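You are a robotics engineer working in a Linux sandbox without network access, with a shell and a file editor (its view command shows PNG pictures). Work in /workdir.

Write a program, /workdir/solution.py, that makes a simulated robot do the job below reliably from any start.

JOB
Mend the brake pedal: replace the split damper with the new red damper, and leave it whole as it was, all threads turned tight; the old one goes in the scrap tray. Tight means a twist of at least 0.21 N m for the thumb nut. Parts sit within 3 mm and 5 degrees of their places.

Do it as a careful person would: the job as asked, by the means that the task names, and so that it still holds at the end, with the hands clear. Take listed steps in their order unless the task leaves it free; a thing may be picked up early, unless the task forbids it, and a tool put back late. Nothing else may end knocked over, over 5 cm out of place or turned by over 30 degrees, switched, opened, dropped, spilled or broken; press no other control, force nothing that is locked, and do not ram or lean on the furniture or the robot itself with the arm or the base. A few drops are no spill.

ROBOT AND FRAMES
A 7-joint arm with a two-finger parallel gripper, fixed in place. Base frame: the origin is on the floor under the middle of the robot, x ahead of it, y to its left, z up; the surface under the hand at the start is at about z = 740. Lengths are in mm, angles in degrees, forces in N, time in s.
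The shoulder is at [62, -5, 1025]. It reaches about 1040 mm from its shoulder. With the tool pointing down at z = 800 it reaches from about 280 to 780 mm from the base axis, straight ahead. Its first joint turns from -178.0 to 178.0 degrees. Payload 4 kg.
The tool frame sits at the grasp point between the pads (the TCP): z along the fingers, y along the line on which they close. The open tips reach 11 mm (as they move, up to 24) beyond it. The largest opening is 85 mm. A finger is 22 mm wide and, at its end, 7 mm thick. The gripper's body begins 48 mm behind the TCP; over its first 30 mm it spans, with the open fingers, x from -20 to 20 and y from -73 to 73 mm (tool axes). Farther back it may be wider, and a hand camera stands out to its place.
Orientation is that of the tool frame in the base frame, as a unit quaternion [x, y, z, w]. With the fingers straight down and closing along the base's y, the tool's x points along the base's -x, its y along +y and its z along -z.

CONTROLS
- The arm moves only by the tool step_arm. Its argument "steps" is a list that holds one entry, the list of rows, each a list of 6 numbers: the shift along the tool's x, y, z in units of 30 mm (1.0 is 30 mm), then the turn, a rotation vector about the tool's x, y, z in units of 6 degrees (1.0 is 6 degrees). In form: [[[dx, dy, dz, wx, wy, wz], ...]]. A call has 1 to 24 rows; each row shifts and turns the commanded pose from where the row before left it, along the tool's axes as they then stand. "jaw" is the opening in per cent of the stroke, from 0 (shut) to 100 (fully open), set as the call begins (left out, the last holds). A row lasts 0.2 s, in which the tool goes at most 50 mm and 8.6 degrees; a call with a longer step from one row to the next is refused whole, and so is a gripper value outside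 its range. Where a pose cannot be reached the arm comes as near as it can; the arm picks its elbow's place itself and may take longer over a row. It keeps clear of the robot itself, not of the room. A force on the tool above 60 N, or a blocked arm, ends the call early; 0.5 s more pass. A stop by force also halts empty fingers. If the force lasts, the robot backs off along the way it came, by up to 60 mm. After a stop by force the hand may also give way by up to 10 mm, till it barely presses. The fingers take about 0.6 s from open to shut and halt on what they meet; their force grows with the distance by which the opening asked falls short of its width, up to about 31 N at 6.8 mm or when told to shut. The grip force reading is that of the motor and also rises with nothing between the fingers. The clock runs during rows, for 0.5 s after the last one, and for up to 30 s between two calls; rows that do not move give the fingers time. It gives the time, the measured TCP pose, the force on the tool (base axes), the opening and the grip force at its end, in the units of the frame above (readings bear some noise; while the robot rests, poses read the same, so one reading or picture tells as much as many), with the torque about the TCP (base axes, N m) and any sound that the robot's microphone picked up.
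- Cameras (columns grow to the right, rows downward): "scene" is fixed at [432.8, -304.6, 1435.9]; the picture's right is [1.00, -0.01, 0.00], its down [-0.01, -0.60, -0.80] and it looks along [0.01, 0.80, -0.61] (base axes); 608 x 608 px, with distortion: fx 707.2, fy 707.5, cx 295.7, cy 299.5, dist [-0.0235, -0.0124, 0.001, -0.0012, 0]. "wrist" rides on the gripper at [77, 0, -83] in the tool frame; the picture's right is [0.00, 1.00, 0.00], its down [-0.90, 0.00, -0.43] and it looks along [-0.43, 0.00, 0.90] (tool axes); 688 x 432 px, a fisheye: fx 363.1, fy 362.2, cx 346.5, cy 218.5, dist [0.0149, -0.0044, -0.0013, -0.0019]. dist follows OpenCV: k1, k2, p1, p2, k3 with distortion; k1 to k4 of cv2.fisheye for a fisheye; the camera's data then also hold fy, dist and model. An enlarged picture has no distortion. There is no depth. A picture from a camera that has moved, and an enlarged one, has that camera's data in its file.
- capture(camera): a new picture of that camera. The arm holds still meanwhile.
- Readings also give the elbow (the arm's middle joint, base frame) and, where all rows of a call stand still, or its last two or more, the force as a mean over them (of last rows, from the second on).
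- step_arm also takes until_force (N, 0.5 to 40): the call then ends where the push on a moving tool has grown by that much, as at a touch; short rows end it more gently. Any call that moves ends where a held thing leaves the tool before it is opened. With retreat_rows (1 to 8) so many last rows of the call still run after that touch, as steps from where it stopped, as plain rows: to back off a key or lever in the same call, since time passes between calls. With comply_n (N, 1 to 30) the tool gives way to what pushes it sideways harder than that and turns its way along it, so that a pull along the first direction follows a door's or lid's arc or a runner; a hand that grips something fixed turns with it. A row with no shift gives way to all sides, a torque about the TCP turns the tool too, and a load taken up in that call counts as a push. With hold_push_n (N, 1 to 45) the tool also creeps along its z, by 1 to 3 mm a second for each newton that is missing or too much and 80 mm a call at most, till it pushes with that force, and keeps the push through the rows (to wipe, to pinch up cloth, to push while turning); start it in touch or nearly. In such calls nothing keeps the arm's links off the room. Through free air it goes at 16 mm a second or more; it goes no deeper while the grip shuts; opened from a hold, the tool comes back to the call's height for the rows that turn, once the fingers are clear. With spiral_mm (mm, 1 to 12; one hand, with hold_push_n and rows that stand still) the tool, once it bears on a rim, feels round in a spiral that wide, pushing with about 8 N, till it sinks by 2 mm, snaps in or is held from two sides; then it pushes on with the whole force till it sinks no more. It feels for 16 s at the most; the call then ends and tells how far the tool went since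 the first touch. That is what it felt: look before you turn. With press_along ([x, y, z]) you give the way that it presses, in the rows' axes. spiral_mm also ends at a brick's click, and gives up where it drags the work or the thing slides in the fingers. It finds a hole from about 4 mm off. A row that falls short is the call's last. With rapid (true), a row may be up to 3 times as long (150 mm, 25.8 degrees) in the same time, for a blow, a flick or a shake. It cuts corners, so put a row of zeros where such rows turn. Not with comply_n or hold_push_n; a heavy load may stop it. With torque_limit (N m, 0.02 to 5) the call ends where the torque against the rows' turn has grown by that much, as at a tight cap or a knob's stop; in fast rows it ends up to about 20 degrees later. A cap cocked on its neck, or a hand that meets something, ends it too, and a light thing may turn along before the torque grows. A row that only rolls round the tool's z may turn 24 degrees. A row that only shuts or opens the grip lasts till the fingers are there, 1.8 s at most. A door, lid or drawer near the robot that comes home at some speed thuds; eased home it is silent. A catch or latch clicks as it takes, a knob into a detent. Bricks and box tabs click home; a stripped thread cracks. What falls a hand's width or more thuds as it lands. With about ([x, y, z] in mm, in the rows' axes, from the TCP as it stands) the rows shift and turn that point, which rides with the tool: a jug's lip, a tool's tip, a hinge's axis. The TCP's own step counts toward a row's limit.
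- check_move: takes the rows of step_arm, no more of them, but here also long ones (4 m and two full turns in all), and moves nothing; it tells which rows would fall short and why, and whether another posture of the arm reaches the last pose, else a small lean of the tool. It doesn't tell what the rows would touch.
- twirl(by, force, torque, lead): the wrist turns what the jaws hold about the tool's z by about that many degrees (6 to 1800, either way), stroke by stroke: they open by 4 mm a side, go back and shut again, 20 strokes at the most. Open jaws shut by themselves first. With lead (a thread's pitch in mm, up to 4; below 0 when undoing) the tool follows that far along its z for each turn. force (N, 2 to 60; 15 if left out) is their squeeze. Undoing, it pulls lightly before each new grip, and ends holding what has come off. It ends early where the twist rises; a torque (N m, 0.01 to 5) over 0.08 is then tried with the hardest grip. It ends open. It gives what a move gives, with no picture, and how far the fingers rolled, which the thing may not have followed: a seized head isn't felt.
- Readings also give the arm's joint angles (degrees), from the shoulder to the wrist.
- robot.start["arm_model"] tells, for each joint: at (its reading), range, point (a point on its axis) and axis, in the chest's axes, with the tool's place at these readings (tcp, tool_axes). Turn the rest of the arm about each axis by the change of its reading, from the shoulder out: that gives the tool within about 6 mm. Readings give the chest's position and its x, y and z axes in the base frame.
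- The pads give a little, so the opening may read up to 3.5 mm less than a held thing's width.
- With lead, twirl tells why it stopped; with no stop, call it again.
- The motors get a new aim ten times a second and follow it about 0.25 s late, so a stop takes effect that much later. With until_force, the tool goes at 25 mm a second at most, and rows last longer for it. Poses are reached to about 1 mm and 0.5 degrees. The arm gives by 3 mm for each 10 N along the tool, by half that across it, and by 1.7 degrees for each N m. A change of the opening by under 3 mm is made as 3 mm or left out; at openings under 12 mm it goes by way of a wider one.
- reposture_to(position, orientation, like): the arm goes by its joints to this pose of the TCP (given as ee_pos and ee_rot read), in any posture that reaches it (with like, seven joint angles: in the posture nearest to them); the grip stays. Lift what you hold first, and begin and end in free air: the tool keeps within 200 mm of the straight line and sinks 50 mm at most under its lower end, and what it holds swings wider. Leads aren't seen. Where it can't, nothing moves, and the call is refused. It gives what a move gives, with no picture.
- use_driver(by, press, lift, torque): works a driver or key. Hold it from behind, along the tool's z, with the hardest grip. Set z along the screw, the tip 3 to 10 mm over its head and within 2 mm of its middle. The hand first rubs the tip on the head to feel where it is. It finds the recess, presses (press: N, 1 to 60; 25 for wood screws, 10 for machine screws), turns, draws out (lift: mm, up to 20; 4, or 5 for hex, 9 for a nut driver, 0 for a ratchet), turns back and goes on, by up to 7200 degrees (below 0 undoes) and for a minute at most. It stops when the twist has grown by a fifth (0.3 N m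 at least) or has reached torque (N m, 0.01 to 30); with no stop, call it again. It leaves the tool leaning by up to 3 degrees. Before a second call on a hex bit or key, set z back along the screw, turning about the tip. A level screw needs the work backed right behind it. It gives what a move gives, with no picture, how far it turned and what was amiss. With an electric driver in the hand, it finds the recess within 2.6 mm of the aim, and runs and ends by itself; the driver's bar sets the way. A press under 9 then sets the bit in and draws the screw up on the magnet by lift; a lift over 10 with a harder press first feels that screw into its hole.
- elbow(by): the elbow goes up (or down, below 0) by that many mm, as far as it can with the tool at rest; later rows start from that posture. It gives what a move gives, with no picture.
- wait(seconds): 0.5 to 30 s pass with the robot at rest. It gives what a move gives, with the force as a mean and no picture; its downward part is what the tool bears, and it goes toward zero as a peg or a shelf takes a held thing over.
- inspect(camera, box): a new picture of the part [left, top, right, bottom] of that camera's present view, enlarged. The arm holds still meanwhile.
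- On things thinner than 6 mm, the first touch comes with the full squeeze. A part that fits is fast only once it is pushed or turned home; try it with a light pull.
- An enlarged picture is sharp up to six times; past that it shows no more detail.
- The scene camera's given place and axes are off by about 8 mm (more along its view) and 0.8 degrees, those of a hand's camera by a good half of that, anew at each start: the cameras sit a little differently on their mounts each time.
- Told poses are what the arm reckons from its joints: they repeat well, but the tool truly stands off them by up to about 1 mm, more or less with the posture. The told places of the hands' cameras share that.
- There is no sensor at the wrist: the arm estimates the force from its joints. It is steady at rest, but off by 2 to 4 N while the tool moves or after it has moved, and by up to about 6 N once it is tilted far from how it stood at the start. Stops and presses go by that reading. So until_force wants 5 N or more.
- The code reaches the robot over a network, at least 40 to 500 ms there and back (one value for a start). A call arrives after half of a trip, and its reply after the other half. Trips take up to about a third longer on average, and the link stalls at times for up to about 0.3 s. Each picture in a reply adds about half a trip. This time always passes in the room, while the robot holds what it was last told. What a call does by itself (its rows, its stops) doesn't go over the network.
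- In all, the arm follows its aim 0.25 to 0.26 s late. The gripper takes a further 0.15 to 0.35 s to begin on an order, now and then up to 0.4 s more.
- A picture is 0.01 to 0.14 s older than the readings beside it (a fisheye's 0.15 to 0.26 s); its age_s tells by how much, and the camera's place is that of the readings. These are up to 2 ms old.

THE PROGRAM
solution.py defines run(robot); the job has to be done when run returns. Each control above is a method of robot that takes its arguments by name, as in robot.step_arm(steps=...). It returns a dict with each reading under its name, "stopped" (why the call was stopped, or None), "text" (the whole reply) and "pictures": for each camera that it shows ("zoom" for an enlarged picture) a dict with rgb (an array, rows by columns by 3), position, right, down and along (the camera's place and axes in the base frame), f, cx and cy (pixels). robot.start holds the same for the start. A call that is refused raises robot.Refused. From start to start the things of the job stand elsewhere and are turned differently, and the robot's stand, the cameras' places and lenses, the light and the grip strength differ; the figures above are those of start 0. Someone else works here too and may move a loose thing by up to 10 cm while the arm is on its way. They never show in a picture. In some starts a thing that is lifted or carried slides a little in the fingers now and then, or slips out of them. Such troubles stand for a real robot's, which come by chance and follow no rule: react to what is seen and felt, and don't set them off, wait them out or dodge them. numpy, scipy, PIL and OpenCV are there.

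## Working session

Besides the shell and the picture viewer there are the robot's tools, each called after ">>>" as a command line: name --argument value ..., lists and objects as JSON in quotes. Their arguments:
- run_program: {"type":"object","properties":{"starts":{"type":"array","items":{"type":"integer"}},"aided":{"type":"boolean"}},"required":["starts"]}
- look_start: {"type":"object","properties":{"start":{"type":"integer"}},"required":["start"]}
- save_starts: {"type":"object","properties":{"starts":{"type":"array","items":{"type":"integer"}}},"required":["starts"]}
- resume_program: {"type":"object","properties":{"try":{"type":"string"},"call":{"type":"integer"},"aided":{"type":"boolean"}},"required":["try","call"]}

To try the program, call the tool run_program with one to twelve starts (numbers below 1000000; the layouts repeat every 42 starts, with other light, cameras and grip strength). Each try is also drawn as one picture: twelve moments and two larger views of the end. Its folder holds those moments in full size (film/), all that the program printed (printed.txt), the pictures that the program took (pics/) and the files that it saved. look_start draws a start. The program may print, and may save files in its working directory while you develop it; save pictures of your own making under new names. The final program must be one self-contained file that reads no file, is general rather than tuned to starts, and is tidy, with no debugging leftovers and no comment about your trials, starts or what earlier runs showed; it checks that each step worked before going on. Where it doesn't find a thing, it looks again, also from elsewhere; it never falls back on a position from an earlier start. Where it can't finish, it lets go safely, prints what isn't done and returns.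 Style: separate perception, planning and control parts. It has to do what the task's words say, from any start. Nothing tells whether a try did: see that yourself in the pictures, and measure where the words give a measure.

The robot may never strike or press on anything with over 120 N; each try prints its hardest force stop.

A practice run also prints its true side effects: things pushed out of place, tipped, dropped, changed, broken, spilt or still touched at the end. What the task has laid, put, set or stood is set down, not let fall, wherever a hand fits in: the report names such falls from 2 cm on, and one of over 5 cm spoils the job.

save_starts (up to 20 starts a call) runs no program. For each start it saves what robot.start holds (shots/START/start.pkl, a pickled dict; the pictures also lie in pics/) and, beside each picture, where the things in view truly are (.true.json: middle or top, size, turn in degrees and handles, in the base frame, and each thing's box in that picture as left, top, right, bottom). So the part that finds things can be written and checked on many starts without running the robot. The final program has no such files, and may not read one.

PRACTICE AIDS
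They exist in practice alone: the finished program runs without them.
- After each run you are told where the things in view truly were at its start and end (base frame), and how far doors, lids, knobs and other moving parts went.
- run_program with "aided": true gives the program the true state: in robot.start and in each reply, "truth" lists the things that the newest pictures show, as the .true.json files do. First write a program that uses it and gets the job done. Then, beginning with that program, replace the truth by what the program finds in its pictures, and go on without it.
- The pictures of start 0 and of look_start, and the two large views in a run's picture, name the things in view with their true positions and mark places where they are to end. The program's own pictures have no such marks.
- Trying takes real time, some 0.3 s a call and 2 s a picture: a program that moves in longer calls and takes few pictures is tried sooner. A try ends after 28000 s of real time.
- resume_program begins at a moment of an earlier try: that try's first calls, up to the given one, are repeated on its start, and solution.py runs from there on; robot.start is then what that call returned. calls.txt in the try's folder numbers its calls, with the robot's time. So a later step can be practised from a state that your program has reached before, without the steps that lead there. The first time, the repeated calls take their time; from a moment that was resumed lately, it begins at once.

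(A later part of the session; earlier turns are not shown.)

```bash
cd /workdir; cat src/a_head.py src/b_geometry.py dev/rec.py dev/collect.py dev/load.py; cat lib0.py
```

```text
from dataclasses import dataclass, replace

import cv2
import numpy as np
from scipy.optimize import least_squares
from scipy.spatial.transform import Rotation

# ======================================================================================
# Geometry
# ======================================================================================

UP = np.array([0.0, 0.0, 1.0])


def direction(azimuth):
    """The level unit vector at this azimuth (degrees)."""
    a = np.radians(azimuth)
    return np.array([np.cos(a), np.sin(a), 0.0])


def azimuth_of(vector):
    return float(np.degrees(np.arctan2(vector[1], vector[0])))


def nearest_turn(angle, reference, period=360.0):
    """The angle, shifted by whole periods to lie nearest to the reference."""
    return reference + (angle - reference + period / 2) % period - period / 2


def at_height(point, z):
    return np.array([point[0], point[1], z], float)


def level_distance(a, b):
    return float(np.hypot(a[0] - b[0], a[1] - b[1]))


def unit(vectors):
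    return vectors / (np.linalg.norm(vectors, axis=-1, keepdims=True) + 1e-12)


def tool_axes(heading, tilt, lean=0.0):
    """Tool axes (columns). The hand camera faces the heading; the fingers swing from
    straight down toward the heading by tilt, and to its right by lean."""
    ahead, t = direction(heading), np.radians(tilt)
    x = ahead * np.cos(t) + UP * np.sin(t)
    z = ahead * np.sin(t) - UP * np.cos(t)
    sideways = Rotation.from_rotvec(-np.radians(lean) * ahead).as_matrix()
    return sideways @ np.column_stack([x, np.cross(z, x), z])


@dataclass(frozen=True, eq=False)
class Pose:
    """A tool pose. The heading is not wrapped, so that it tells which way round to turn."""
    position: np.ndarray
    heading: float
    tilt: float = 0.0
    lean: float = 0.0

    @property
    def axes(self):
        return tool_axes(self.heading, self.tilt, self.lean)

    def shifted(self, shift):
        return replace(self, position=self.position + shift)

    def raised(self, by):
        return self.shifted(by * UP)

    def at_height(self, z):
        return replace(self, position=at_height(self.position, z))

    def toward(self, other, share):
        def mix(a, b):
            return a + share * (b - a)
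        return Pose(mix(self.position, other.position), mix(self.heading, other.heading),
                    mix(self.tilt, other.tilt), mix(self.lean, other.lean))


def pose_placing(tool_point, place, heading, tilt=0.0, lean=0.0):
    """The pose that puts a point given in the tool frame at a place in the room."""
    return Pose(np.asarray(place, float) - tool_axes(heading, tilt, lean) @ tool_point,
                heading, tilt, lean)



import json as _json
class Recorder:
    def __init__(s, robot):
        s._r=robot; s.start=robot.start; s.Refused=robot.Refused; s._f=open('rec.jsonl','w'); s._n=0; s._log('start',{},robot.start); s.label=''
    def _log(s,name,kw,r):
        d={k:v for k,v in r.items() if k not in('pictures',)}
        d['pictures']={c:{k:v for k,v in p.items() if k!='rgb'} for c,p in r['pictures'].items()}
        d['call']=name; d['n']=s._n; d['kw']={k:(v if k!='steps' else len(v[0])) for k,v in kw.items()}; d['label']=getattr(s,'label','')
        s._f.write(_json.dumps(d,default=lambda o:o.tolist() if hasattr(o,"tolist") else None)+'\n'); s._f.flush(); s._n+=1
    def __getattr__(s,name):
        f=getattr(s._r,name)
        def g(**kw):
            r=f(**kw); s._log(name,kw,r); return r
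        return g
import builtins as _b
_logf=open('log.txt','w')
def print(*a,**k): _b.print(*a,file=_logf,flush=True)

def pose_of(r): return np.array(r['ee_pos'],float), Rotation.from_quat(r['ee_rot']).as_matrix()
class Mover:
    def __init__(s,robot):
        s.r=robot; s.last=robot.start; s.p,s.R=pose_of(s.last)
        s.pose=Pose(s.p,nearest_turn(azimuth_of(s.R[:,0]),azimuth_of(s.p)+s.last['joint angles'][6]))
    def go(s,g,**kw):
        a=s.pose
        n=int(max(1,np.ceil(np.linalg.norm(g.position-a.position)/40),np.ceil((np.hypot(g.heading-a.heading,g.tilt-a.tilt))/8)))
        rows=[]
        for i in range(1,n+1):
            w=a.toward(g,i/n); R=w.axes
            rows.append([float(v) for v in np.r_[s.R.T@(w.position-s.p)/30,np.degrees(Rotation.from_matrix(s.R.T@R).as_rotvec())/6]]); s.p,s.R=w.position,R
        rows+=[[0]*6]*2
        for k in range(0,len(rows),24): s.last=s.r.step_arm(steps=[rows[k:k+24]],**kw)
        s.pose=g; p,R=pose_of(s.last)
        e=np.linalg.norm(p-g.position)
        print(np.round(g.position),round(g.heading-azimuth_of(g.position)),g.tilt,'err %.1f %.1f'%(e,np.degrees(Rotation.from_matrix(R.T@s.R).magnitude())),np.round(s.last['joint angles']).astype(int),s.last['stopped'] or '')
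        if e>3: s.p,s.R=p,R
    def snap(s,lab):
        s.r.label=lab; return s.r.capture(camera='wrist')
def run(robot):
    robot=Recorder(robot); m=Mover(robot)
    T={t['name']:t for t in robot.start['truth'] if 'centre' in t}
    nut=np.array(T['thumb nut']['centre'])+[0,0,7]; red=np.array(T['red damper']['centre'])
    tray=np.array([t for t in robot.start['truth'] if 'top' in t][0]['top'])
    rad=azimuth_of(nut); r=np.hypot(*nut[:2]); CAM=np.array([77.,0,-83])
    for da,rr in ((-30,480),(-5,min(max(r,430),540))):
        m.go(pose_placing(CAM,at_height(rr*direction(rad+da),1190),rad+da,25),jaw=100); m.snap('survey')
    work=rad+np.interp(r,[350,520],[100,65])
    for h,t,pt in [(rad-80,0,(0,0,55)),(rad,0,(0,0,55)),(rad,0,(50,60,110)),(rad+90,0,(0,0,55)),(rad+90,0,(30,-60,70)),(work,40,(-60,0,130)),(work,40,(-30,0,45))]:
        m.go(pose_placing(np.array(pt,float),nut,h,t)); m.snap('calib')
    m.go(m.pose.at_height(1000))
    rr=np.hypot(*red[:2]); h=azimuth_of(red)+np.interp(rr,[350,520],[100,65])
    g=pose_placing(CAM,red+[0,0,300],h,40); m.go(g.at_height(1000)); m.go(g); m.snap('red')
    if level_distance(red,nut)>200: m.go(g.raised(-110)); m.snap('rednear')
    m.go(m.pose.at_height(1000))
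    rr=np.hypot(*tray[:2]); h=azimuth_of(tray)+np.interp(rr,[350,520],[100,65])
    g=pose_placing(CAM,tray+[0,0,300],h,40); m.go(g.at_height(1000)); m.go(g); m.snap('tray')
import json,glob,cv2,numpy as np
def load(d,images=True):
    recs=[json.loads(l) for l in open(d+'/rec.jsonl')]
    files={c:sorted(glob.glob(f'{d}/pics/*_{c}.png')) for c in('scene','wrist','zoom')}
    idx={c:0 for c in files}
    for r in recs:
        for c,p in r['pictures'].items():
            p['file']=files[c][idx[c]]; idx[c]+=1
            for k in('position','right','down','along','dist'):
                if k in p: p[k]=np.array(p[k])
            if images: p['rgb']=cv2.imread(p['file'])[:,:,::-1].copy()
    return recs
def rgb(p):
    if 'rgb' not in p: p['rgb']=cv2.imread(p['file'])[:,:,::-1].copy()
    return p
def truth(r,name):
    return [t for t in r.get('truth',[]) if t['name']==name and 'centre' in t]
def sheet(ims,n,out):
    h=max(i.shape[0] for i in ims);w=max(i.shape[1] for i in ims)
    ims=[cv2.copyMakeBorder(np.ascontiguousarray(i),0,h-i.shape[0],0,w-i.shape[1],0) for i in ims]
    while len(ims)%n: ims.append(ims[0]*0)
    cv2.imwrite(out,np.vstack([np.hstack(ims[k:k+n]) for k in range(0,len(ims),n)])[:,:,::-1])
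import numpy as np, pickle
from scipy.spatial.transform import Rotation as Rot
def pose(r): return np.array(r['ee_pos'],float), Rot.from_quat(r['ee_rot']).as_matrix()
def tool_frame(az, tilt):
    """fingers point down, leaning by tilt toward azimuth az; camera (tool x) on the +az / upper side"""
    a=np.radians(az); t=np.radians(tilt)
    h=np.array([np.cos(a),np.sin(a),0]); up=np.array([0,0,1.])
    z=h*np.sin(t)-up*np.cos(t); x=h*np.cos(t)+up*np.sin(t)
    return np.column_stack([x,np.cross(z,x),z])
def rows_to(p0,R0,p1,R1,step=30,turn=8):
    rv=Rot.from_matrix(R0.T@R1).as_rotvec()
    n=int(max(1,np.ceil(np.linalg.norm(p1-p0)/step),np.ceil(np.degrees(np.linalg.norm(rv))/turn)))
    rows=[];R=R0
    for i in range(n):
        d=R.T@(p1-p0)/n
        rows.append(list(d/30)+list(np.degrees(rv)/n/6))
        R=R@Rot.from_rotvec(rv/n).as_matrix()
    return [[float(v) for v in r] for r in rows]
class Arm:
    def __init__(s,robot): s.r=robot; s.last=robot.start
    def go(s,p,R=None,step=30,turn=8,**kw):
        p0,R0=pose(s.last)
        if R is None: R=R0
        rows=rows_to(p0,R0,np.array(p,float),R,step,turn)
        for k in range(0,len(rows),24):
            s.last=s.r.step_arm(steps=[rows[k:k+24]],**kw)
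            if s.last['stopped']: break
        p1,R1=pose(s.last)
        print('go',np.round(p,1),'err',np.round(p1-p,1),round(np.degrees(Rot.from_matrix(R.T@R1).magnitude()),2),'t',s.last['t'],'F',s.last['ft_force'],'w',s.last['gripper_width'],s.last['grasp_force'],'q',s.last['joint angles'],s.last['stopped'])
        return s.last
    def jaw(s,j):
        s.last=s.r.step_arm(steps=[[[0]*6]],jaw=j)
        print('jaw',j,'w',s.last['gripper_width'],s.last['grasp_force'],'t',s.last['t'],s.last['ft_force'])
        return s.last
def project(c,P):
    P=np.atleast_2d(P)-np.array(c['position']); X=P@np.array([c['right'],c['down'],c['along']]).T
    x=X[:,0]/X[:,2];y=X[:,1]/X[:,2]
    m=c.get('model'); k=c.get('dist')
    if m=='fisheye':
        r=np.hypot(X[:,0],X[:,1])+1e-12; th=np.arctan2(r,X[:,2]); t2=th*th
        d=th*(1+t2*(k[0]+t2*(k[1]+t2*(k[2]+t2*k[3])))); x=X[:,0]/r*d;y=X[:,1]/r*d
    elif k is not None:
        r2=x*x+y*y; g=1+r2*(k[0]+r2*(k[1]+r2*k[4])); x,y=x*g+2*k[2]*x*y+k[3]*(r2+2*x*x),y*g+k[2]*(r2+2*y*y)+2*k[3]*x*y
    return np.column_stack([c['cx']+c['f']*x,c['cy']+c.get('fy',c['f'])*y])
def zoom(robot,cam,c,P,half):
    u,v=project(c,P)[0]
    h,w=c['rgb'].shape[:2]
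    box=[int(max(0,u-half)),int(max(0,v-half)),int(min(w,u+half)),int(min(h,v+half))]
    r=robot.inspect(camera=cam,box=box); return r
def thing(r,name):
    return [t for t in r['truth'] if t['name']==name and 'centre' in t]
```

>>> run_program --starts '[0,3,9,10,13,15,20,25,30,37,38]' --aided true

```text
start 0: the program ran to its end; ended at 47 s after 28 calls; force stops 0; side effects: none; picture: runs/015_start0/film.png
truly, at the start (base frame, mm): brake pedal middle [370.0, 596.0, 820.0], turned -48.0 degrees; red damper middle [532.0, 275.0, 750.0], turned -37.0 degrees; spacer middle [442.0, 515.0, 810.0], turned -48.0 degrees; yellow damper middle [442.0, 515.0, 825.0], turned -48.0 degrees; spacer middle [442.0, 515.0, 839.0], turned -48.0 degrees; coil spring middle [442.0, 515.0, 860.0], turned -48.0 degrees; brass collar middle [442.0, 515.0, 882.0], turned -48.0 degrees; thumb nut middle [442.0, 515.0, 895.0], turned -48.0 degrees; split damper middle [442.0, 515.0, 796.0], turned -48.0 degrees; scrap tray top [601.0, 213.0, 744.0], turned 107.0 degrees; scrap tray middle [601.0, 213.0, 752.0], turned 107.0 degrees
truly, at the end (base frame, mm): brake pedal middle [370.0, 596.0, 820.0], turned -48.0 degrees; red damper middle [532.0, 275.0, 750.0], turned -37.0 degrees; spacer middle [442.0, 515.0, 810.0], turned -48.0 degrees; yellow damper middle [442.0, 515.0, 825.0], turned -48.0 degrees; spacer middle [442.0, 515.0, 839.0], turned -48.0 degrees; coil spring middle [442.0, 515.0, 860.0], turned -48.0 degrees; brass collar middle [442.0, 515.0, 882.0], turned -48.0 degrees; thumb nut middle [442.0, 515.0, 895.0], turned -48.0 degrees; split damper middle [442.0, 515.0, 796.0], turned -48.0 degrees; scrap tray top [601.0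, 213.0, 744.0], turned 107.0 degrees; scrap tray middle [601.0, 213.0, 752.0], turned 107.0 degrees; leaflet middle [630.0, 610.0, 873.0], turned -52.0 degrees

start 3: the program crashed; ended at 21 s after 15 calls; force stops 0; side effects: none; picture: runs/015_start3/film.png
truly, at the start (base frame, mm): brake pedal middle [114.0, 702.0, 820.0], turned -16.0 degrees; red damper middle [337.0, 365.0, 750.0], turned -32.0 degrees; spacer middle [218.0, 672.0, 810.0], turned -16.0 degrees; yellow damper middle [218.0, 672.0, 825.0], turned -16.0 degrees; spacer middle [218.0, 672.0, 839.0], turned -16.0 degrees; coil spring middle [218.0, 672.0, 860.0], turned -16.0 degrees; brass collar middle [218.0, 672.0, 882.0], turned -16.0 degrees; thumb nut middle [218.0, 672.0, 895.0], turned -16.0 degrees; split damper middle [218.0, 672.0, 796.0], turned -16.0 degrees; scrap tray top [402.0, 305.0, 744.0], turned -115.0 degrees
truly, at the end (base frame, mm): brake pedal middle [114.0, 702.0, 820.0], turned -16.0 degrees; red damper middle [337.0, 365.0, 750.0], turned -32.0 degrees; spacer middle [218.0, 672.0, 810.0], turned -16.0 degrees; yellow damper middle [218.0, 672.0, 825.0], turned -16.0 degrees; spacer middle [218.0, 672.0, 839.0], turned -16.0 degrees; coil spring middle [218.0, 672.0, 860.0], turned -16.0 degrees; brass collar middle [218.0, 672.0, 882.0], turned -16.0 degrees; thumb nut middle [218.0, 672.0, 895.0], turned -16.0 degrees; split damper middle [218.0, 672.0, 796.0], turned -16.0 degrees; scrap tray top [402.0, 305.0, 744.0], turned -115.0 degrees; leaflet middle [562.0, 644.0, 873.0], turned -54.0 degrees; pedal carton middle [219.0, 1039.0, 800.0], turned -44.0 degrees
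Traceback (most recent call last):
  File "solution.py", line 135, in run
    m.go(pose_placing(np.array(pt,float),nut,h,t)); m.snap('calib')
    ~~~~^^^^^^^^^^^^^^^^^^^^^^^^^^^^^^^^^^^^^^^^^^
  File "solution.py", line 118, in go
    for k in range(0,len(rows),24): s.last=s.r.step_arm(steps=[rows[k:k+24]],**kw)
                                           ~~~~~~~~~~~~^^^^^^^^^^^^^^^^^^^^^^^^^^^
  File "solution.py", line 99, in g
    r=f(**kw); s._log(name,kw,r); return r
Refused: row 1 steps farther than a row can; nothing moved

start 9: the program ran to its end; ended at 39 s after 28 calls; force stops 0; side effects: none; picture: runs/015_start9/film.png
truly, at the start (base frame, mm): brake pedal middle [313.0, 565.0, 820.0], turned -43.0 degrees; red damper middle [428.0, 228.0, 750.0], turned -31.0 degrees; spacer middle [392.0, 491.0, 810.0], turned -43.0 degrees; yellow damper middle [392.0, 491.0, 825.0], turned -43.0 degrees; spacer middle [392.0, 491.0, 839.0], turned -43.0 degrees; coil spring middle [392.0, 491.0, 860.0], turned -43.0 degrees; brass collar middle [392.0, 491.0, 882.0], turned -43.0 degrees; thumb nut middle [392.0, 491.0, 895.0], turned -43.0 degrees; split damper middle [392.0, 491.0, 796.0], turned -43.0 degrees; scrap tray top [279.0, 362.0, 744.0], turned -120.0 degrees; scrap tray middle [279.0, 362.0, 752.0], turned -120.0 degrees; leaflet middle [530.0, 615.0, 873.0], turned -38.0 degrees
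truly, at the end (base frame, mm): brake pedal middle [313.0, 565.0, 820.0], turned -43.0 degrees; red damper middle [428.0, 228.0, 750.0], turned -31.0 degrees; spacer middle [392.0, 491.0, 810.0], turned -43.0 degrees; yellow damper middle [392.0, 491.0, 825.0], turned -43.0 degrees; spacer middle [392.0, 491.0, 839.0], turned -43.0 degrees; coil spring middle [392.0, 491.0, 860.0], turned -43.0 degrees; brass collar middle [392.0, 491.0, 882.0], turned -43.0 degrees; thumb nut middle [392.0, 491.0, 895.0], turned -43.0 degrees; split damper middle [392.0, 491.0, 796.0], turned -43.0 degrees; scrap tray top [279.0, 362.0, 744.0], turned -120.0 degrees; scrap tray middle [279.0, 362.0, 752.0], turned -120.0 degrees; leaflet middle [530.0, 615.0, 873.0], turned -38.0 degrees

start 10: the program crashed; ended at 23 s after 17 calls; force stops 0; side effects: none; picture: runs/015_start10/film.png
truly, at the start (base frame, mm): brake pedal middle [379.0, 579.0, 820.0], turned -26.0 degrees; red damper middle [442.0, 230.0, 750.0], turned -46.0 degrees; spacer middle [476.0, 532.0, 810.0], turned -26.0 degrees; yellow damper middle [476.0, 532.0, 825.0], turned -26.0 degrees; spacer middle [476.0, 532.0, 839.0], turned -26.0 degrees; coil spring middle [476.0, 532.0, 860.0], turned -26.0 degrees; brass collar middle [476.0, 532.0, 882.0], turned -26.0 degrees; thumb nut middle [476.0, 532.0, 895.0], turned -26.0 degrees; split damper middle [476.0, 532.0, 796.0], turned -26.0 degrees; scrap tray top [321.0, 281.0, 744.0], turned 12.0 degrees; scrap tray middle [321.0, 281.0, 752.0], turned 12.0 degrees
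truly, at the end (base frame, mm): brake pedal middle [379.0, 579.0, 820.0], turned -26.0 degrees; red damper middle [442.0, 230.0, 750.0], turned -46.0 degrees; spacer middle [476.0, 532.0, 810.0], turned -26.0 degrees; yellow damper middle [476.0, 532.0, 825.0], turned -26.0 degrees; spacer middle [476.0, 532.0, 839.0], turned -26.0 degrees; coil spring middle [476.0, 532.0, 860.0], turned -26.0 degrees; brass collar middle [476.0, 532.0, 882.0], turned -26.0 degrees; thumb nut middle [476.0, 532.0, 895.0], turned -26.0 degrees; split damper middle [476.0, 532.0, 796.0], turned -26.0 degrees; scrap tray top [321.0, 281.0, 744.0], turned 12.0 degrees; leaflet middle [640.0, 660.0, 873.0], turned -41.0 degrees; scrap tray middle [321.0, 281.0, 752.0], turned 12.0 degrees
Traceback (most recent call last):
  File "solution.py", line 135, in run
    m.go(pose_placing(np.array(pt,float),nut,h,t)); m.snap('calib')
    ~~~~^^^^^^^^^^^^^^^^^^^^^^^^^^^^^^^^^^^^^^^^^^
  File "solution.py", line 118, in go
    for k in range(0,len(rows),24): s.last=s.r.step_arm(steps=[rows[k:k+24]],**kw)
                                           ~~~~~~~~~~~~^^^^^^^^^^^^^^^^^^^^^^^^^^^
  File "solution.py", line 99, in g
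    r=f(**kw); s._log(name,kw,r); return r
Refused: row 1 steps farther than a row can; nothing moved

start 13: the program crashed; ended at 24 s after 15 calls; force stops 0; side effects: none; picture: runs/015_start13/film.png
truly, at the start (base frame, mm): brake pedal middle [302.0, 638.0, 820.0], turned -23.0 degrees; red damper middle [410.0, 275.0, 750.0], turned -47.0 degrees; spacer middle [401.0, 595.0, 810.0], turned -23.0 degrees; yellow damper middle [401.0, 595.0, 825.0], turned -23.0 degrees; spacer middle [401.0, 595.0, 839.0], turned -23.0 degrees; coil spring middle [401.0, 595.0, 860.0], turned -23.0 degrees; brass collar middle [401.0, 595.0, 882.0], turned -23.0 degrees; thumb nut middle [401.0, 595.0, 895.0], turned -23.0 degrees; split damper middle [401.0, 595.0, 796.0], turned -23.0 degrees; scrap tray top [310.0, 330.0, 744.0], turned 156.0 degrees
truly, at the end (base frame, mm): brake pedal middle [302.0, 638.0, 820.0], turned -23.0 degrees; red damper middle [410.0, 275.0, 750.0], turned -47.0 degrees; spacer middle [401.0, 595.0, 810.0], turned -23.0 degrees; yellow damper middle [401.0, 595.0, 825.0], turned -23.0 degrees; spacer middle [401.0, 595.0, 839.0], turned -23.0 degrees; coil spring middle [401.0, 595.0, 860.0], turned -23.0 degrees; brass collar middle [401.0, 595.0, 882.0], turned -23.0 degrees; thumb nut middle [401.0, 595.0, 895.0], turned -23.0 degrees; split damper middle [401.0, 595.0, 796.0], turned -23.0 degrees; scrap tray top [310.0, 330.0, 744.0], turned 156.0 degrees; leaflet middle [584.0, 674.0, 873.0], turned -47.0 degrees; scrap tray middle [310.0, 330.0, 752.0], turned 156.0 degrees
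Traceback (most recent call last):
  File "solution.py", line 135, in run
    m.go(pose_placing(np.array(pt,float),nut,h,t)); m.snap('calib')
    ~~~~^^^^^^^^^^^^^^^^^^^^^^^^^^^^^^^^^^^^^^^^^^
  File "solution.py", line 118, in go
    for k in range(0,len(rows),24): s.last=s.r.step_arm(steps=[rows[k:k+24]],**kw)
                                           ~~~~~~~~~~~~^^^^^^^^^^^^^^^^^^^^^^^^^^^
  File "solution.py", line 99, in g
    r=f(**kw); s._log(name,kw,r); return r
Refused: row 1 steps farther than a row can; nothing moved

start 15: the program ran to its end; ended at 40 s after 26 calls; force stops 0; side effects: none; picture: runs/015_start15/film.png
truly, at the start (base frame, mm): brake pedal middle [365.0, 115.0, 820.0], turned -88.0 degrees; red damper middle [387.0, -92.0, 750.0], turned -93.0 degrees; spacer middle [368.0, 7.0, 810.0], turned -88.0 degrees; yellow damper middle [368.0, 7.0, 825.0], turned -88.0 degrees; spacer middle [368.0, 7.0, 839.0], turned -88.0 degrees; coil spring middle [368.0, 7.0, 860.0], turned -88.0 degrees; brass collar middle [368.0, 7.0, 882.0], turned -88.0 degrees; thumb nut middle [368.0, 7.0, 895.0], turned -88.0 degrees; split damper middle [368.0, 7.0, 796.0], turned -88.0 degrees; scrap tray top [520.0, 88.0, 744.0], turned 92.0 degrees; scrap tray middle [520.0, 88.0, 752.0], turned 92.0 degrees; leaflet middle [766.0, 122.0, 873.0], turned -88.0 degrees
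truly, at the end (base frame, mm): brake pedal middle [365.0, 115.0, 820.0], turned -88.0 degrees; red damper middle [387.0, -92.0, 750.0], turned -93.0 degrees; spacer middle [368.0, 7.0, 810.0], turned -88.0 degrees; yellow damper middle [368.0, 7.0, 825.0], turned -88.0 degrees; spacer middle [368.0, 7.0, 839.0], turned -88.0 degrees; coil spring middle [368.0, 7.0, 860.0], turned -88.0 degrees; brass collar middle [368.0, 7.0, 882.0], turned -88.0 degrees; thumb nut middle [368.0, 7.0, 895.0], turned -88.0 degrees; split damper middle [368.0, 7.0, 796.0], turned -88.0 degrees; scrap tray top [520.0, 88.0, 744.0], turned 92.0 degrees; scrap tray middle [520.0, 88.0, 752.0], turned 92.0 degrees; leaflet middle [766.0, 122.0, 873.0], turned -88.0 degrees

start 20: the program ran to its end; ended at 38 s after 26 calls; force stops 0; side effects: none; picture: runs/015_start20/film.png
truly, at the start (base frame, mm): brake pedal middle [290.0, 421.0, 820.0], turned -41.0 degrees; red damper middle [325.0, 390.0, 759.0], turned -43.0 degrees; spacer middle [371.0, 349.0, 810.0], turned -41.0 degrees; yellow damper middle [371.0, 349.0, 825.0], turned -41.0 degrees; spacer middle [371.0, 349.0, 839.0], turned -41.0 degrees; coil spring middle [371.0, 349.0, 860.0], turned -41.0 degrees; brass collar middle [371.0, 349.0, 882.0], turned -41.0 degrees; thumb nut middle [371.0, 349.0, 895.0], turned -41.0 degrees; split damper middle [371.0, 349.0, 796.0], turned -41.0 degrees; scrap tray top [566.0, 368.0, 744.0], turned -45.0 degrees
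truly, at the end (base frame, mm): brake pedal middle [290.0, 421.0, 820.0], turned -41.0 degrees; red damper middle [325.0, 390.0, 759.0], turned -43.0 degrees; spacer middle [371.0, 349.0, 810.0], turned -41.0 degrees; yellow damper middle [371.0, 349.0, 825.0], turned -41.0 degrees; spacer middle [371.0, 349.0, 839.0], turned -41.0 degrees; coil spring middle [371.0, 349.0, 860.0], turned -41.0 degrees; brass collar middle [371.0, 349.0, 882.0], turned -41.0 degrees; thumb nut middle [371.0, 349.0, 895.0], turned -41.0 degrees; split damper middle [371.0, 349.0, 796.0], turned -41.0 degrees; scrap tray top [566.0, 368.0, 744.0], turned -45.0 degrees; scrap tray middle [566.0, 368.0, 752.0], turned -45.0 degrees; leaflet middle [580.0, 778.0, 873.0], turned -50.0 degrees

start 25: the program ran to its end; ended at 45 s after 26 calls; force stops 0; side effects: none; picture: runs/015_start25/film.png
truly, at the start (base frame, mm): brake pedal middle [258.0, 468.0, 820.0], turned -26.0 degrees; red damper middle [350.0, 307.0, 753.0], turned 57.0 degrees; spacer middle [355.0, 421.0, 810.0], turned -26.0 degrees; yellow damper middle [355.0, 421.0, 825.0], turned -26.0 degrees; spacer middle [355.0, 421.0, 839.0], turned -26.0 degrees; coil spring middle [355.0, 421.0, 860.0], turned -26.0 degrees; brass collar middle [355.0, 421.0, 882.0], turned -26.0 degrees; thumb nut middle [355.0, 421.0, 895.0], turned -26.0 degrees; split damper middle [355.0, 421.0, 796.0], turned -26.0 degrees; scrap tray top [566.0, 368.0, 744.0], turned -45.0 degrees; scrap tray middle [566.0, 368.0, 752.0], turned -45.0 degrees
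truly, at the end (base frame, mm): brake pedal middle [258.0, 468.0, 820.0], turned -26.0 degrees; red damper middle [350.0, 307.0, 753.0], turned 57.0 degrees; spacer middle [355.0, 421.0, 810.0], turned -26.0 degrees; yellow damper middle [355.0, 421.0, 825.0], turned -26.0 degrees; spacer middle [355.0, 421.0, 839.0], turned -26.0 degrees; coil spring middle [355.0, 421.0, 860.0], turned -26.0 degrees; brass collar middle [355.0, 421.0, 882.0], turned -26.0 degrees; thumb nut middle [355.0, 421.0, 895.0], turned -26.0 degrees; split damper middle [355.0, 421.0, 796.0], turned -26.0 degrees; scrap tray top [566.0, 368.0, 744.0], turned -45.0 degrees; scrap tray middle [566.0, 368.0, 752.0], turned -45.0 degrees; leaflet middle [580.0, 797.0, 873.0], turned -43.0 degrees

start 30: the program crashed; ended at 4 s after 3 calls; force stops 0; side effects: none; picture: runs/015_start30/film.png
truly, at the start (base frame, mm): brake pedal middle [82.0, 697.0, 820.0], turned -38.0 degrees; red damper middle [292.0, 292.0, 750.0], turned -41.0 degrees; spacer middle [167.0, 630.0, 810.0], turned -38.0 degrees; yellow damper middle [167.0, 630.0, 825.0], turned -38.0 degrees; spacer middle [167.0, 630.0, 839.0], turned -38.0 degrees; coil spring middle [167.0, 630.0, 860.0], turned -38.0 degrees; brass collar middle [167.0, 630.0, 882.0], turned -38.0 degrees; thumb nut middle [167.0, 630.0, 895.0], turned -38.0 degrees; split damper middle [167.0, 630.0, 796.0], turned -38.0 degrees; scrap tray top [339.0, 525.0, 744.0], turned -130.0 degrees
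truly, at the end (base frame, mm): brake pedal middle [82.0, 697.0, 820.0], turned -38.0 degrees; red damper middle [292.0, 292.0, 750.0], turned -41.0 degrees; spacer middle [167.0, 630.0, 810.0], turned -38.0 degrees; yellow damper middle [167.0, 630.0, 825.0], turned -38.0 degrees; spacer middle [167.0, 630.0, 839.0], turned -38.0 degrees; coil spring middle [167.0, 630.0, 860.0], turned -38.0 degrees; brass collar middle [167.0, 630.0, 882.0], turned -38.0 degrees; thumb nut middle [167.0, 630.0, 895.0], turned -38.0 degrees; split damper middle [167.0, 630.0, 796.0], turned -38.0 degrees; scrap tray top [339.0, 525.0, 744.0], turned -130.0 degrees
Traceback (most recent call last):
  File "solution.py", line 132, in run
    m.go(pose_placing(CAM,at_height(rr*direction(rad+da),1190),rad+da,25),jaw=100); m.snap('survey')
    ~~~~^^^^^^^^^^^^^^^^^^^^^^^^^^^^^^^^^^^^^^^^^^^^^^^^^^^^^^^^^^^^^^^^^^^^^^^^^^
  File "solution.py", line 118, in go
    for k in range(0,len(rows),24): s.last=s.r.step_arm(steps=[rows[k:k+24]],**kw)
                                           ~~~~~~~~~~~~^^^^^^^^^^^^^^^^^^^^^^^^^^^
  File "solution.py", line 99, in g
    r=f(**kw); s._log(name,kw,r); return r
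Refused: row 1 steps farther than a row can; nothing moved

start 37: the program crashed; ended at 13 s after 8 calls; force stops 0; side effects: none; picture: runs/015_start37/film.png
truly, at the start (base frame, mm): brake pedal middle [630.0, 480.0, 820.0], turned -114.0 degrees; red damper middle [522.0, 157.0, 750.0], turned -88.0 degrees; spacer middle [587.0, 381.0, 810.0], turned -114.0 degrees; yellow damper middle [587.0, 381.0, 825.0], turned -114.0 degrees; spacer middle [587.0, 381.0, 839.0], turned -114.0 degrees; coil spring middle [587.0, 381.0, 860.0], turned -114.0 degrees; brass collar middle [587.0, 381.0, 882.0], turned -114.0 degrees; thumb nut middle [587.0, 381.0, 895.0], turned -114.0 degrees; split damper middle [587.0, 381.0, 796.0], turned -114.0 degrees; scrap tray top [666.0, 67.0, 744.0], turned -106.0 degrees; scrap tray middle [666.0, 67.0, 752.0], turned -106.0 degrees
truly, at the end (base frame, mm): brake pedal middle [630.0, 480.0, 820.0], turned -114.0 degrees; red damper middle [522.0, 157.0, 750.0], turned -88.0 degrees; spacer middle [587.0, 381.0, 810.0], turned -114.0 degrees; yellow damper middle [587.0, 381.0, 825.0], turned -114.0 degrees; spacer middle [587.0, 381.0, 839.0], turned -114.0 degrees; coil spring middle [587.0, 381.0, 860.0], turned -114.0 degrees; brass collar middle [587.0, 381.0, 882.0], turned -114.0 degrees; thumb nut middle [587.0, 381.0, 895.0], turned -114.0 degrees; split damper middle [587.0, 381.0, 796.0], turned -114.0 degrees; scrap tray top [666.0, 67.0, 744.0], turned -106.0 degrees; scrap tray middle [666.0, 67.0, 752.0], turned -106.0 degrees
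Traceback (most recent call last):
  File "solution.py", line 135, in run
    m.go(pose_placing(np.array(pt,float),nut,h,t)); m.snap('calib')
    ~~~~^^^^^^^^^^^^^^^^^^^^^^^^^^^^^^^^^^^^^^^^^^
  File "solution.py", line 118, in go
    for k in range(0,len(rows),24): s.last=s.r.step_arm(steps=[rows[k:k+24]],**kw)
                                           ~~~~~~~~~~~~^^^^^^^^^^^^^^^^^^^^^^^^^^^
  File "solution.py", line 99, in g
    r=f(**kw); s._log(name,kw,r); return r
Refused: row 1 steps farther than a row can; nothing moved

start 38: the program ran to its end; ended at 38 s after 29 calls; force stops 0; side effects: none; picture: runs/015_start38/film.png
truly, at the start (base frame, mm): brake pedal middle [470.0, 188.0, 820.0], turned -135.0 degrees; red damper middle [269.0, -101.0, 750.0], turned -97.0 degrees; spacer middle [394.0, 111.0, 810.0], turned -135.0 degrees; yellow damper middle [394.0, 111.0, 825.0], turned -135.0 degrees; spacer middle [394.0, 111.0, 839.0], turned -135.0 degrees; coil spring middle [394.0, 111.0, 860.0], turned -135.0 degrees; brass collar middle [394.0, 111.0, 882.0], turned -135.0 degrees; thumb nut middle [394.0, 111.0, 895.0], turned -135.0 degrees; split damper middle [394.0, 111.0, 796.0], turned -135.0 degrees; scrap tray top [440.0, -66.0, 744.0], turned -130.0 degrees
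truly, at the end (base frame, mm): brake pedal middle [470.0, 188.0, 820.0], turned -135.0 degrees; red damper middle [269.0, -101.0, 750.0], turned -97.0 degrees; spacer middle [394.0, 111.0, 810.0], turned -135.0 degrees; yellow damper middle [394.0, 111.0, 825.0], turned -135.0 degrees; spacer middle [394.0, 111.0, 839.0], turned -135.0 degrees; coil spring middle [394.0, 111.0, 860.0], turned -135.0 degrees; brass collar middle [394.0, 111.0, 882.0], turned -135.0 degrees; thumb nut middle [394.0, 111.0, 895.0], turned -135.0 degrees; split damper middle [394.0, 111.0, 796.0], turned -135.0 degrees; scrap tray top [440.0, -66.0, 744.0], turned -130.0 degrees; scrap tray middle [440.0, -66.0, 752.0], turned -130.0 degrees; leaflet middle [801.0, -13.0, 873.0], turned -94.0 degrees
```

```bash
cd /workdir; cat runs/014_start5/log.txt; cat tab.py; python tab.py | head -50
```

```text
[ 377.  237. 1082.] 0 25 err 0.8 0.2 [ 16  -5 -20 110   0  50  -5] 
[ 224.  347. 1082.] 0 25 err 1.0 0.3 [ 28  -7 -35 110  -2  51  -6] 
[209. 396. 957.] -80 0 err 0.9 0.4 [  47   24  -31   97   14   63 -100] 
[209. 396. 957.] 0 0 err 1.1 0.1 [ 34  30 -52  97  26  66 -32] 
[ 133.  380. 1012.] -9 0 err 1.2 0.1 [ 38  21 -56  97  19  72 -36] 
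[209. 396. 957.] 90 0 err 0.9 0.1 [ 25  42 -76  97  42  75  43] 
[264. 435. 972.] 93 0 err 0.9 0.1 [ 28  46 -73  84  44  82  50] 
[ 239.  373. 1040.] 85 40 err 0.7 0.2 [ -9  56 -96  97  23  68  58] 
[214. 392. 956.] 81 40 err 1.1 0.2 [ -4  60 -88 106  29  54  56] 
[ 214.  392. 1000.] 81 40 err 0.9 0.2 [ -5  58 -93 102  26  60  55] 
[ 210.  347. 1000.] 89 40 err 0.8 0.2 [-10  60 -96 104  25  65  61] 
[210. 347. 947.] 89 40 err 1.2 0.2 [ -9  63 -91 109  29  59  62] 
[ 210.  347. 1000.] 89 40 err 1.4 0.2 [-10  60 -96 104  25  65  60] 
[ 461.  326. 1000.] 66 40 err 1.6 0.2 [-25  56 -85  93  28  53  46] 
[461. 326. 931.] 66 40 err 1.1 0.2 [-24  61 -79  99  33  45  47] 
import pickle,json,sys,numpy as np
for i in range(45):
    s=pickle.load(open(f'shots/{i}/start.pkl','rb'))
    t=json.load(open(f'shots/{i}/pics/000_scene.true.json'))['things']
    tw=json.load(open(f'shots/{i}/pics/000_wrist.true.json'))['things']
    al={}
    for x in t+tw:
        if 'centre' in x: al[(x['name'],tuple(x['centre']))]=x
    al=list(al.values())
    st=sorted([x for x in al if x['name'] not in('brake pedal','red damper','scrap tray')],key=lambda x:x['centre'][2])
    d={x['name']:x for x in al}
    g=lambda n,k:[int(v) for v in np.atleast_1d(d.get(n,{}).get(k,[]))]
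    print(i,'ee',[int(v) for v in s['ee_pos']],'cam',s['pictures']['scene']['position'].astype(int), len(t),len(tw),'ped',g('brake pedal','yaw'),g('brake pedal','size'),'rod',st[0]['centre'][:2],round(np.hypot(*st[0]['centre'][:2])),'red',g('red damper','centre'),'tray',g('scrap tray','centre'),g('scrap tray','yaw'))
    print('   ',' '.join(f"{x['name'][:6]}:{int(x['foot_top_z'][0])}-{int(x['foot_top_z'][1])}/{int(x['size'][0])}" for x in st))
0 ee [381, 256, 1100] cam [ 432 -304 1435] 11 11 ped [-48] [336, 90, 161] rod [442.0, 515.0] 679 red [532, 275, 750] tray [601, 213, 752] [107]
    split :786-806/28 spacer:806-815/32 yellow:815-835/28 spacer:835-844/32 coil s:844-876/28 brass :876-888/24 thumb :888-902/32
1 ee [345, 148, 1134] cam [-300  710 1549] 10 10 ped [-41] [336, 90, 161] rod [265.0, 582.0] 639 red [366, 240, 750] tray [] []
    split :786-806/28 spacer:806-815/32 yellow:815-835/28 spacer:835-844/32 coil s:844-876/28 brass :876-888/24 thumb :888-902/32
2 ee [479, 255, 1086] cam [  82 -760 1632] 11 11 ped [-122] [336, 90, 161] rod [435.0, 111.0] 449 red [306, -13, 750] tray [] []
    split :786-806/28 spacer:806-815/32 yellow:815-835/28 spacer:835-844/32 coil s:844-876/28 leafle:740-1005/420 brass :876-888/24 thumb :888-902/32
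3 ee [-31, 440, 1045] cam [ 358 -191 1405] 10 10 ped [-16] [336, 90, 161] rod [218.0, 672.0] 706 red [337, 365, 750] tray [] []
    split :786-806/28 spacer:806-815/32 yellow:815-835/28 spacer:835-844/32 coil s:844-876/28 brass :876-888/24 thumb :888-902/32
4 ee [465, 57, 1045] cam [-316  593 1355] 11 11 ped [-61] [336, 90, 161] rod [371.0, 336.0] 501 red [396, 239, 750] tray [566, 226, 752] [-45]
    split :786-806/28 spacer:806-815/32 yellow:815-835/28 spacer:835-844/32 coil s:844-876/28 brass :876-888/24 thumb :888-902/32
5 ee [-82, 367, 1127] cam [-371  682 1435] 10 10 ped [-60] [336, 90, 161] rod [209.0, 396.0] 448 red [205, 350, 760] tray [] []
    split :786-806/28 spacer:806-815/32 yellow:815-835/28 spacer:835-844/32 coil s:844-876/28 brass :876-888/24 thumb :888-902/32
6 ee [-106, 409, 1078] cam [ 727 -496 1636] 10 10 ped [-21] [336, 90, 161] rod [309.0, 558.0] 638 red [437, 262, 750] tray [] []
    split :786-806/28 spacer:806-815/32 yellow:815-835/28 spacer:835-844/32 coil s:844-876/28 brass :876-888/24 thumb :888-902/32
7 ee [167, 337, 1090] cam [ 175 -472 1628] 10 10 ped [-43] [336, 90, 161] rod [266.0, 512.0] 577 red [364, 317, 750] tray [] []
    split :786-806/28 spacer:806-815/32 yellow:815-835/28 spacer:835-844/32 coil s:844-876/28 brass :876-888/24 thumb :888-902/32
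8 ee [394, 235, 1132] cam [ 247 -766 1075] 10 10 ped [-95] [336, 90, 161] rod [523.0, 18.0] 523 red [443, -76, 750] tray [] []
    split :786-806/28 spacer:806-815/32 yellow:815-835/28 spacer:835-844/32 coil s:844-876/28 brass :876-888/24 thumb :888-902/32
9 ee [461, 287, 1061] cam [ 384 -533 1631] 12 12 ped [-43] [336, 90, 161] rod [392.0, 491.0] 628 red [428, 228, 750] tray [279, 362, 752] [-120]
    split :786-806/28 spacer:806-815/32 yellow:815-835/28 spacer:835-844/32 coil s:844-876/28 leafle:740-1005/420 brass :876-888/24 thumb :888-902/32
10 ee [422, 183, 1078] cam [-387  614 1432] 11 11 ped [-26] [336, 90, 161] rod [476.0, 532.0] 714 red [442, 230, 750] tray [321, 281, 752] [12]
    split :786-806/28 spacer:806-815/32 yellow:815-835/28 spacer:835-844/32 coil s:844-876/28 brass :876-888/24 thumb :888-902/32
11 ee [451, 87, 1098] cam [ 718 -105 1526] 11 11 ped [-50] [336, 90, 161] rod [455.0, 384.0] 595 red [525, 261, 750] tray [614, 316, 752] [74]
    split :786-806/28 spacer:806-815/32 yellow:815-835/28 spacer:835-844/32 coil s:844-876/28 brass :876-888/24 thumb :888-902/32
12 ee [189, 325, 1112] cam [ 894 -453 1532] 10 10 ped [-3] [336, 90, 161] rod [423.0, 536.0] 683 red [345, 372, 750] tray [] []
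    split :786-806/28 spacer:806-815/32 yellow:815-835/28 spacer:835-844/32 coil s:844-876/28 brass :876-888/24 thumb :888-902/32
13 ee [-10, 376, 1128] cam [ 683 -484 1539] 10 10 ped [-23] [336, 90, 161] rod [401.0, 595.0] 718 red [410, 275, 750] tray [] []
    split :786-806/28 spacer:806-815/32 yellow:815-835/28 spacer:835-844/32 coil s:844-876/28 brass :876-888/24 thumb :888-902/32
14 ee [458, 291, 1044] cam [-784  508 2099] 12 12 ped [-24] [336, 90, 161] rod [325.0, 522.0] 615 red [446, 337, 750] tray [566, 226, 752] [-45]
    split :786-806/28 spacer:806-815/32 yellow:815-835/28 spacer:835-844/32 coil s:844-876/28 leafle:740-1005/420 brass :876-888/24 thumb :888-902/32
15 ee [479, -85, 1074] cam [-191  795 1652] 12 12 ped [-88] [336, 90, 161] rod [368.0, 7.0] 368 red [387, -92, 750] tray [520, 88, 752] [92]
    split :786-806/28 spacer:806-815/32 yellow:815-835/28 spacer:835-844/32 coil s:844-876/28 leafle:740-1005/420 brass :876-888/24 thumb :888-902/32
16 ee [-107, 359, 1096] cam [ 316 -292 1925] 10 10 ped [-3] [336, 90, 161] rod [233.0, 539.0] 587 red [405, 426, 750] tray [] []
    split :786-806/28 spacer:806-815/32 yellow:815-835/28 spacer:835-844/32 coil s:844-876/28 brass :876-888/24 thumb :888-902/32
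17 ee [430, -116, 1141] cam [ 349 -535 1408] 11 11 ped [-114] [336, 90, 161] rod [386.0, 211.0] 440 red [323, -4, 750] tray [455, -60, 752] [52]
    split :786-806/28 spacer:806-815/32 yellow:815-835/28 spacer:835-844/32 coil s:844-876/28 brass :876-888/24 thumb :888-902/32
18 ee [126, 354, 1133] cam [ 303 -171 1494] 11 11 ped [-7] [336, 90, 161] rod [363.0, 574.0] 679 red [325, 316, 750] tray [243, 309, 752] [-52]
    split :786-806/28 spacer:806-815/32 yellow:815-835/28 spacer:835-844/32 coil s:844-876/28 brass :876-888/24 thumb :888-902/32
19 ee [-97, 363, 1101] cam [ 449 -245 1369] 10 10 ped [-28] [336, 90, 161] rod [174.0, 592.0] 617 red [239, 299, 750] tray [] []
    split :786-806/28 spacer:806-815/32 yellow:815-835/28 spacer:835-844/32 coil s:844-876/28 brass :876-888/24 thumb :888-902/32
20 ee [502, 41, 1051] cam [-560  814 1633] 10 10 ped [-41] [336, 90, 161] rod [371.0, 349.0] 509 red [325, 390, 759] tray [] []
    split :786-806/28 spacer:806-815/32 yellow:815-835/28 spacer:835-844/32 coil s:844-876/28 brass :876-888/24 thumb :888-902/32
21 ee [-98, 363, 1071] cam [ 341 -472 1747] 10 10 ped [-72] [336, 90, 161] rod [273.0, 536.0] 602 red [339, 218, 750] tray [] []
    split :786-806/28 spacer:806-815/32 yellow:815-835/28 spacer:835-844/32 coil s:844-876/28 brass :876-888/24 thumb :888-902/32
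22 ee [419, 188, 1098] cam [-367  494 1418] 11 11 ped [-15] [336, 90, 161] rod [322.0, 619.0] 698 red [274, 351, 750] tray [474, 437, 752] [-108]
    split :786-806/28 spacer:806-815/32 yellow:815-835/28 spacer:835-844/32 coil s:844-876/28 brass :876-888/24 thumb :888-902/32
23 ee [260, 378, 1092] cam [ 442 -701 1532] 11 11 ped [-69] [336, 90, 161] rod [304.0, 411.0] 511 red [307, 265, 750] tray [] []
    split :786-806/28 spacer:806-815/32 yellow:815-835/28 spacer:835-844/32 coil s:844-876/28 leafle:740-1005/420 brass :876-888/24 thumb :888-902/32
24 ee [72, 368, 1143] cam [ 525 -155 1947] 10 10 ped [16] [336, 90, 161] rod [240.0, 636.0] 680 red [387, 310, 750] tray [] []
    split :786-806/28 spacer:806-815/32 yellow:815-835/28 spacer:835-844/32 coil s:844-876/28 brass :876-888/24 thumb :888-902/32Exception ignored on flushing sys.stdout:
BrokenPipeError: [Errno 32] Broken pipe
```

```bash
cd /workdir; for s in 3 10 13 30 37; do echo == $s; cat runs/015_start$s/log.txt; tail -3 runs/015_start$s/calls.txt | cut -c1-250; done; echo; for s in 0 15 38; do echo == $s;  cat runs/015_start$s/log.txt; done
```

```text
== 3
[ 331.  298. 1082.] 0 25 err 0.1 0.2 [ 54  -4   3 110   5  50 -11] 
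[ 197.  465. 1082.] 0 25 err 0.8 0.2 [ 66   8 -12  98   7  51 -13] 
[218. 672. 957.] -80 0 err 1.2 0.2 [ 77  66   5  11  -5 103 -84] 
[218. 672. 957.] 0 0 err 0.5 0.3 [ 77  66   0  12   0 102  -4] 
[ 145.  643. 1012.] -5 0 err 0.2 0.2 [ 82  53   0  28   0  98 -10] 
[218. 672. 957.] 90 0 err 0.5 0.0 [ 76  66 -10  12   9 102  84] 
[265. 720. 972.] 92 0 err 63.0 0.3 [ 76  70  -9   1   9 108  86] 
12 19.6 s capture
13 20.9 s step_arm
14 21.1 s capture
== 10
[ 423.  139. 1082.] 0 25 err 0.9 0.1 [-15  -7 -32 110  -5  51   2] 
[ 368.  346. 1082.] 0 25 err 1.1 0.3 [  6   8 -50 100  14  51 -18] 
[476. 532. 957.] -80 0 err 0.7 0.3 [ 48  61 -20  25  18  96 -89] 
[476. 532. 957.] 0 0 err 0.8 0.1 [ 47  62 -28  24  24  97 -10] 
[ 398.  535. 1012.] -5 0 err 0.5 0.1 [ 49  52 -32  36  25  96 -19] 
[476. 532. 957.] 90 0 err 0.6 0.2 [ 45  63 -40  24  35  98  78] 
[538. 557. 972.] 92 0 err 47.7 0.2 [ 51  70 -37   2  37 108  86] 
[ 491.  497. 1040.] 68 40 err 88.4 46.3 [ 50  70 -38   4  36 107  86] 
14 21.3 s capture
15 22.2 s step_arm
16 22.4 s capture
== 13
[ 400.  195. 1082.] 0 25 err 0.9 0.2 [ 52  -7  18 111   6  51 -10] 
[ 318.  393. 1082.] 0 25 err 0.5 0.4 [ 62   5   3 100   3  50  -9] 
[401. 595. 957.] -80 0 err 0.7 0.1 [ 62  63  16  19 -15  99 -81] 
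[401. 595. 957.] 0 0 err 0.5 0.1 [ 61  63   8  17  -7 100  -3] 
[ 323.  587. 1012.] -5 0 err 0.6 0.1 [68 52  8 32 -6 97 -8] 
[401. 595. 957.] 90 0 err 0.7 0.0 [ 60  63  -4  17   4 100  85] 
[459. 628. 972.] 92 0 err 58.5 0.3 [ 60  69  -4   3   4 108  86] 
12 21.4 s capture
13 23.0 s step_arm
14 23.2 s capture
== 30
[ 314.  316. 1082.] 0 25 err 474.3 128.5 [174  17  70  83 -17  90  68] 
1 2.4 s step_arm
2 2.7 s capture
== 37
[ 445.   23. 1082.] 0 25 err 0.4 0.1 [ 86 -23  59 113  34  59 -35] 
[ 446.  237. 1082.] 0 25 err 0.7 0.1 [134 -10  94 104  18  52 -19] 
[587. 381. 957.] -80 0 err 141.7 47.0 [175 -47  94  83  61  89 -80] 
5 9.8 s capture
6 12.3 s step_arm
7 12.6 s capture

== 0
[ 420.  148. 1082.] 0 25 err 0.6 0.2 [ 15  -6  -7 111   1  50  -3] 
[ 361.  353. 1082.] 0 25 err 0.7 0.2 [ 30   5 -23 100   7  50 -12] 
[442. 515. 957.] -80 0 err 0.6 0.0 [ 52  51  -4  43   3  86 -85] 
[442. 515. 957.] 0 0 err 0.6 0.2 [ 48  52 -18  42  14  87 -10] 
[ 364.  516. 1012.] -5 0 err 0.2 0.2 [ 52  44 -19  49  13  88 -17] 
[442. 515. 957.] 90 0 err 0.4 0.2 [ 43  55 -36  42  28  89  74] 
[504. 541. 972.] 92 0 err 10.3 0.3 [ 51  70 -32   2  31 108  88] 
[ 458.  481. 1040.] 68 40 err 0.8 0.4 [ 10  46 -48  65  -5  65  72] 
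[444. 510. 956.] 65 40 err 0.2 0.3 [ 13  52 -47  72  -4  53  74] 
[ 444.  510. 1000.] 65 40 err 0.7 0.3 [ 13  49 -47  68  -4  59  72] 
[ 532.  269. 1000.] 65 40 err 1.1 0.1 [-21  40 -50  88 -11  52  80] 
[532. 269. 937.] 65 40 err 1.0 0.2 [-20  45 -49  93 -10  44  83] 
[532. 269. 827.] 65 40 err 1.8 0.2 [-18  56 -46  97  -6  31  88] 
[ 532.  269. 1000.] 65 40 err 0.5 0.1 [-21  40 -50  88 -12  52  80] 
[ 600.  207. 1000.] 65 40 err 1.4 0.2 [-24  43 -46  80 -11  56  79] 
[600. 207. 931.] 65 40 err 1.5 0.2 [-24  48 -45  85 -10  47  83] 
== 15
[ 390. -215. 1082.] 0 25 err 0.7 0.4 [  5  -8  35 112   5  50  -1] 
[ 394.  -27. 1082.] 0 25 err 0.6 0.3 [ 15 -15  14 117   7  53  -7] 
[368.   7. 957.] -80 0 err 0.9 0.3 [  6   6   6 118   0  56 -80] 
[368.   7. 957.] 0 0 err 0.8 0.4 [  0   6  -2 118   1  56  -1] 
[ 317.   66. 1012.] -11 0 err 1.4 0.2 [  6  -3  -7 116   0  67 -13] 
[368.   7. 957.] 90 0 err 1.0 0.3 [ -2   7  -3 118   0  56  90] 
[429. -22. 972.] 94 0 err 0.7 0.3 [ -4  13  -1 106   0  61  94] 
[ 373.  -30. 1040.] 102 40 err 0.6 0.2 [-33  18   2 100 -29  91 139] 
[369.   1. 956.] 97 40 err 0.6 0.3 [-29  23   2 112 -32  76 145] 
[ 369.    1. 1000.] 97 40 err 1.1 0.2 [-29  18   2 108 -31  82 140] 
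[ 386.  -97. 1000.] 91 40 err 1.3 0.3 [-40  20   9 105 -35  83 138] 
[386. -97. 937.] 91 40 err 1.0 0.3 [-40  26   8 110 -37  74 145] 
[ 386.  -97. 1000.] 91 40 err 0.7 0.2 [-40  20   8 105 -35  82 138] 
[ 519.   83. 1000.] 66 40 err 0.5 0.3 [-15  22   0 102 -45  64 113] 
[519.  83. 931.] 66 40 err 0.6 0.3 [-16  29  -2 107 -50  56 123] 
== 38
[ 432. -110. 1082.] 0 25 err 1.5 0.3 [ 12  -8  26 112   4  51  -2] 
[ 388.   74. 1082.] 0 25 err 1.1 0.3 [ 22 -14   6 117   5  52  -7] 
[394. 111. 957.] -80 0 err 1.2 0.1 [ 17  12  -2 110   0  58 -83] 
[394. 111. 957.] 0 0 err 1.1 0.3 [  7  13 -14 110   4  58  -7] 
[ 330.  155. 1012.] -9 0 err 0.6 0.3 [ 13   4 -18 110   2  67 -16] 
[394. 111. 957.] 90 0 err 0.7 0.3 [ -3  14 -26 110   7  58  79] 
[460.  98. 972.] 94 0 err 0.9 0.4 [ -4  20 -24  98   9  64  83] 
[ 403.   74. 1040.] 93 40 err 0.9 0.4 [-38  20 -28 100 -27  81 122] 
[395. 105. 956.] 89 40 err 0.6 0.1 [-34  26 -29 110 -28  64 126] 
[ 395.  105. 1000.] 89 40 err 0.4 0.1 [-35  22 -30 106 -28  72 123] 
[ 268. -107. 1000.] 101 40 err 1.0 0.2 [-70  14 -11 114 -23  83 147] 
[ 268. -107.  937.] 101 40 err 0.7 0.3 [-69  21 -11 120 -23  72 151] 
[ 268. -107.  827.] 101 40 err 0.4 0.2 [-69  37 -11 125 -24  52 158] 
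[ 268. -107. 1000.] 101 40 err 0.9 0.2 [-70  14 -12 114 -23  83 146] 
[ 438.  -71. 1000.] 81 40 err 1.2 0.4 [-52  22 -18 103 -33  72 122] 
[438. -71. 931.] 81 40 err 0.5 0.3 [-52  29 -18 109 -34  62 129] 
```

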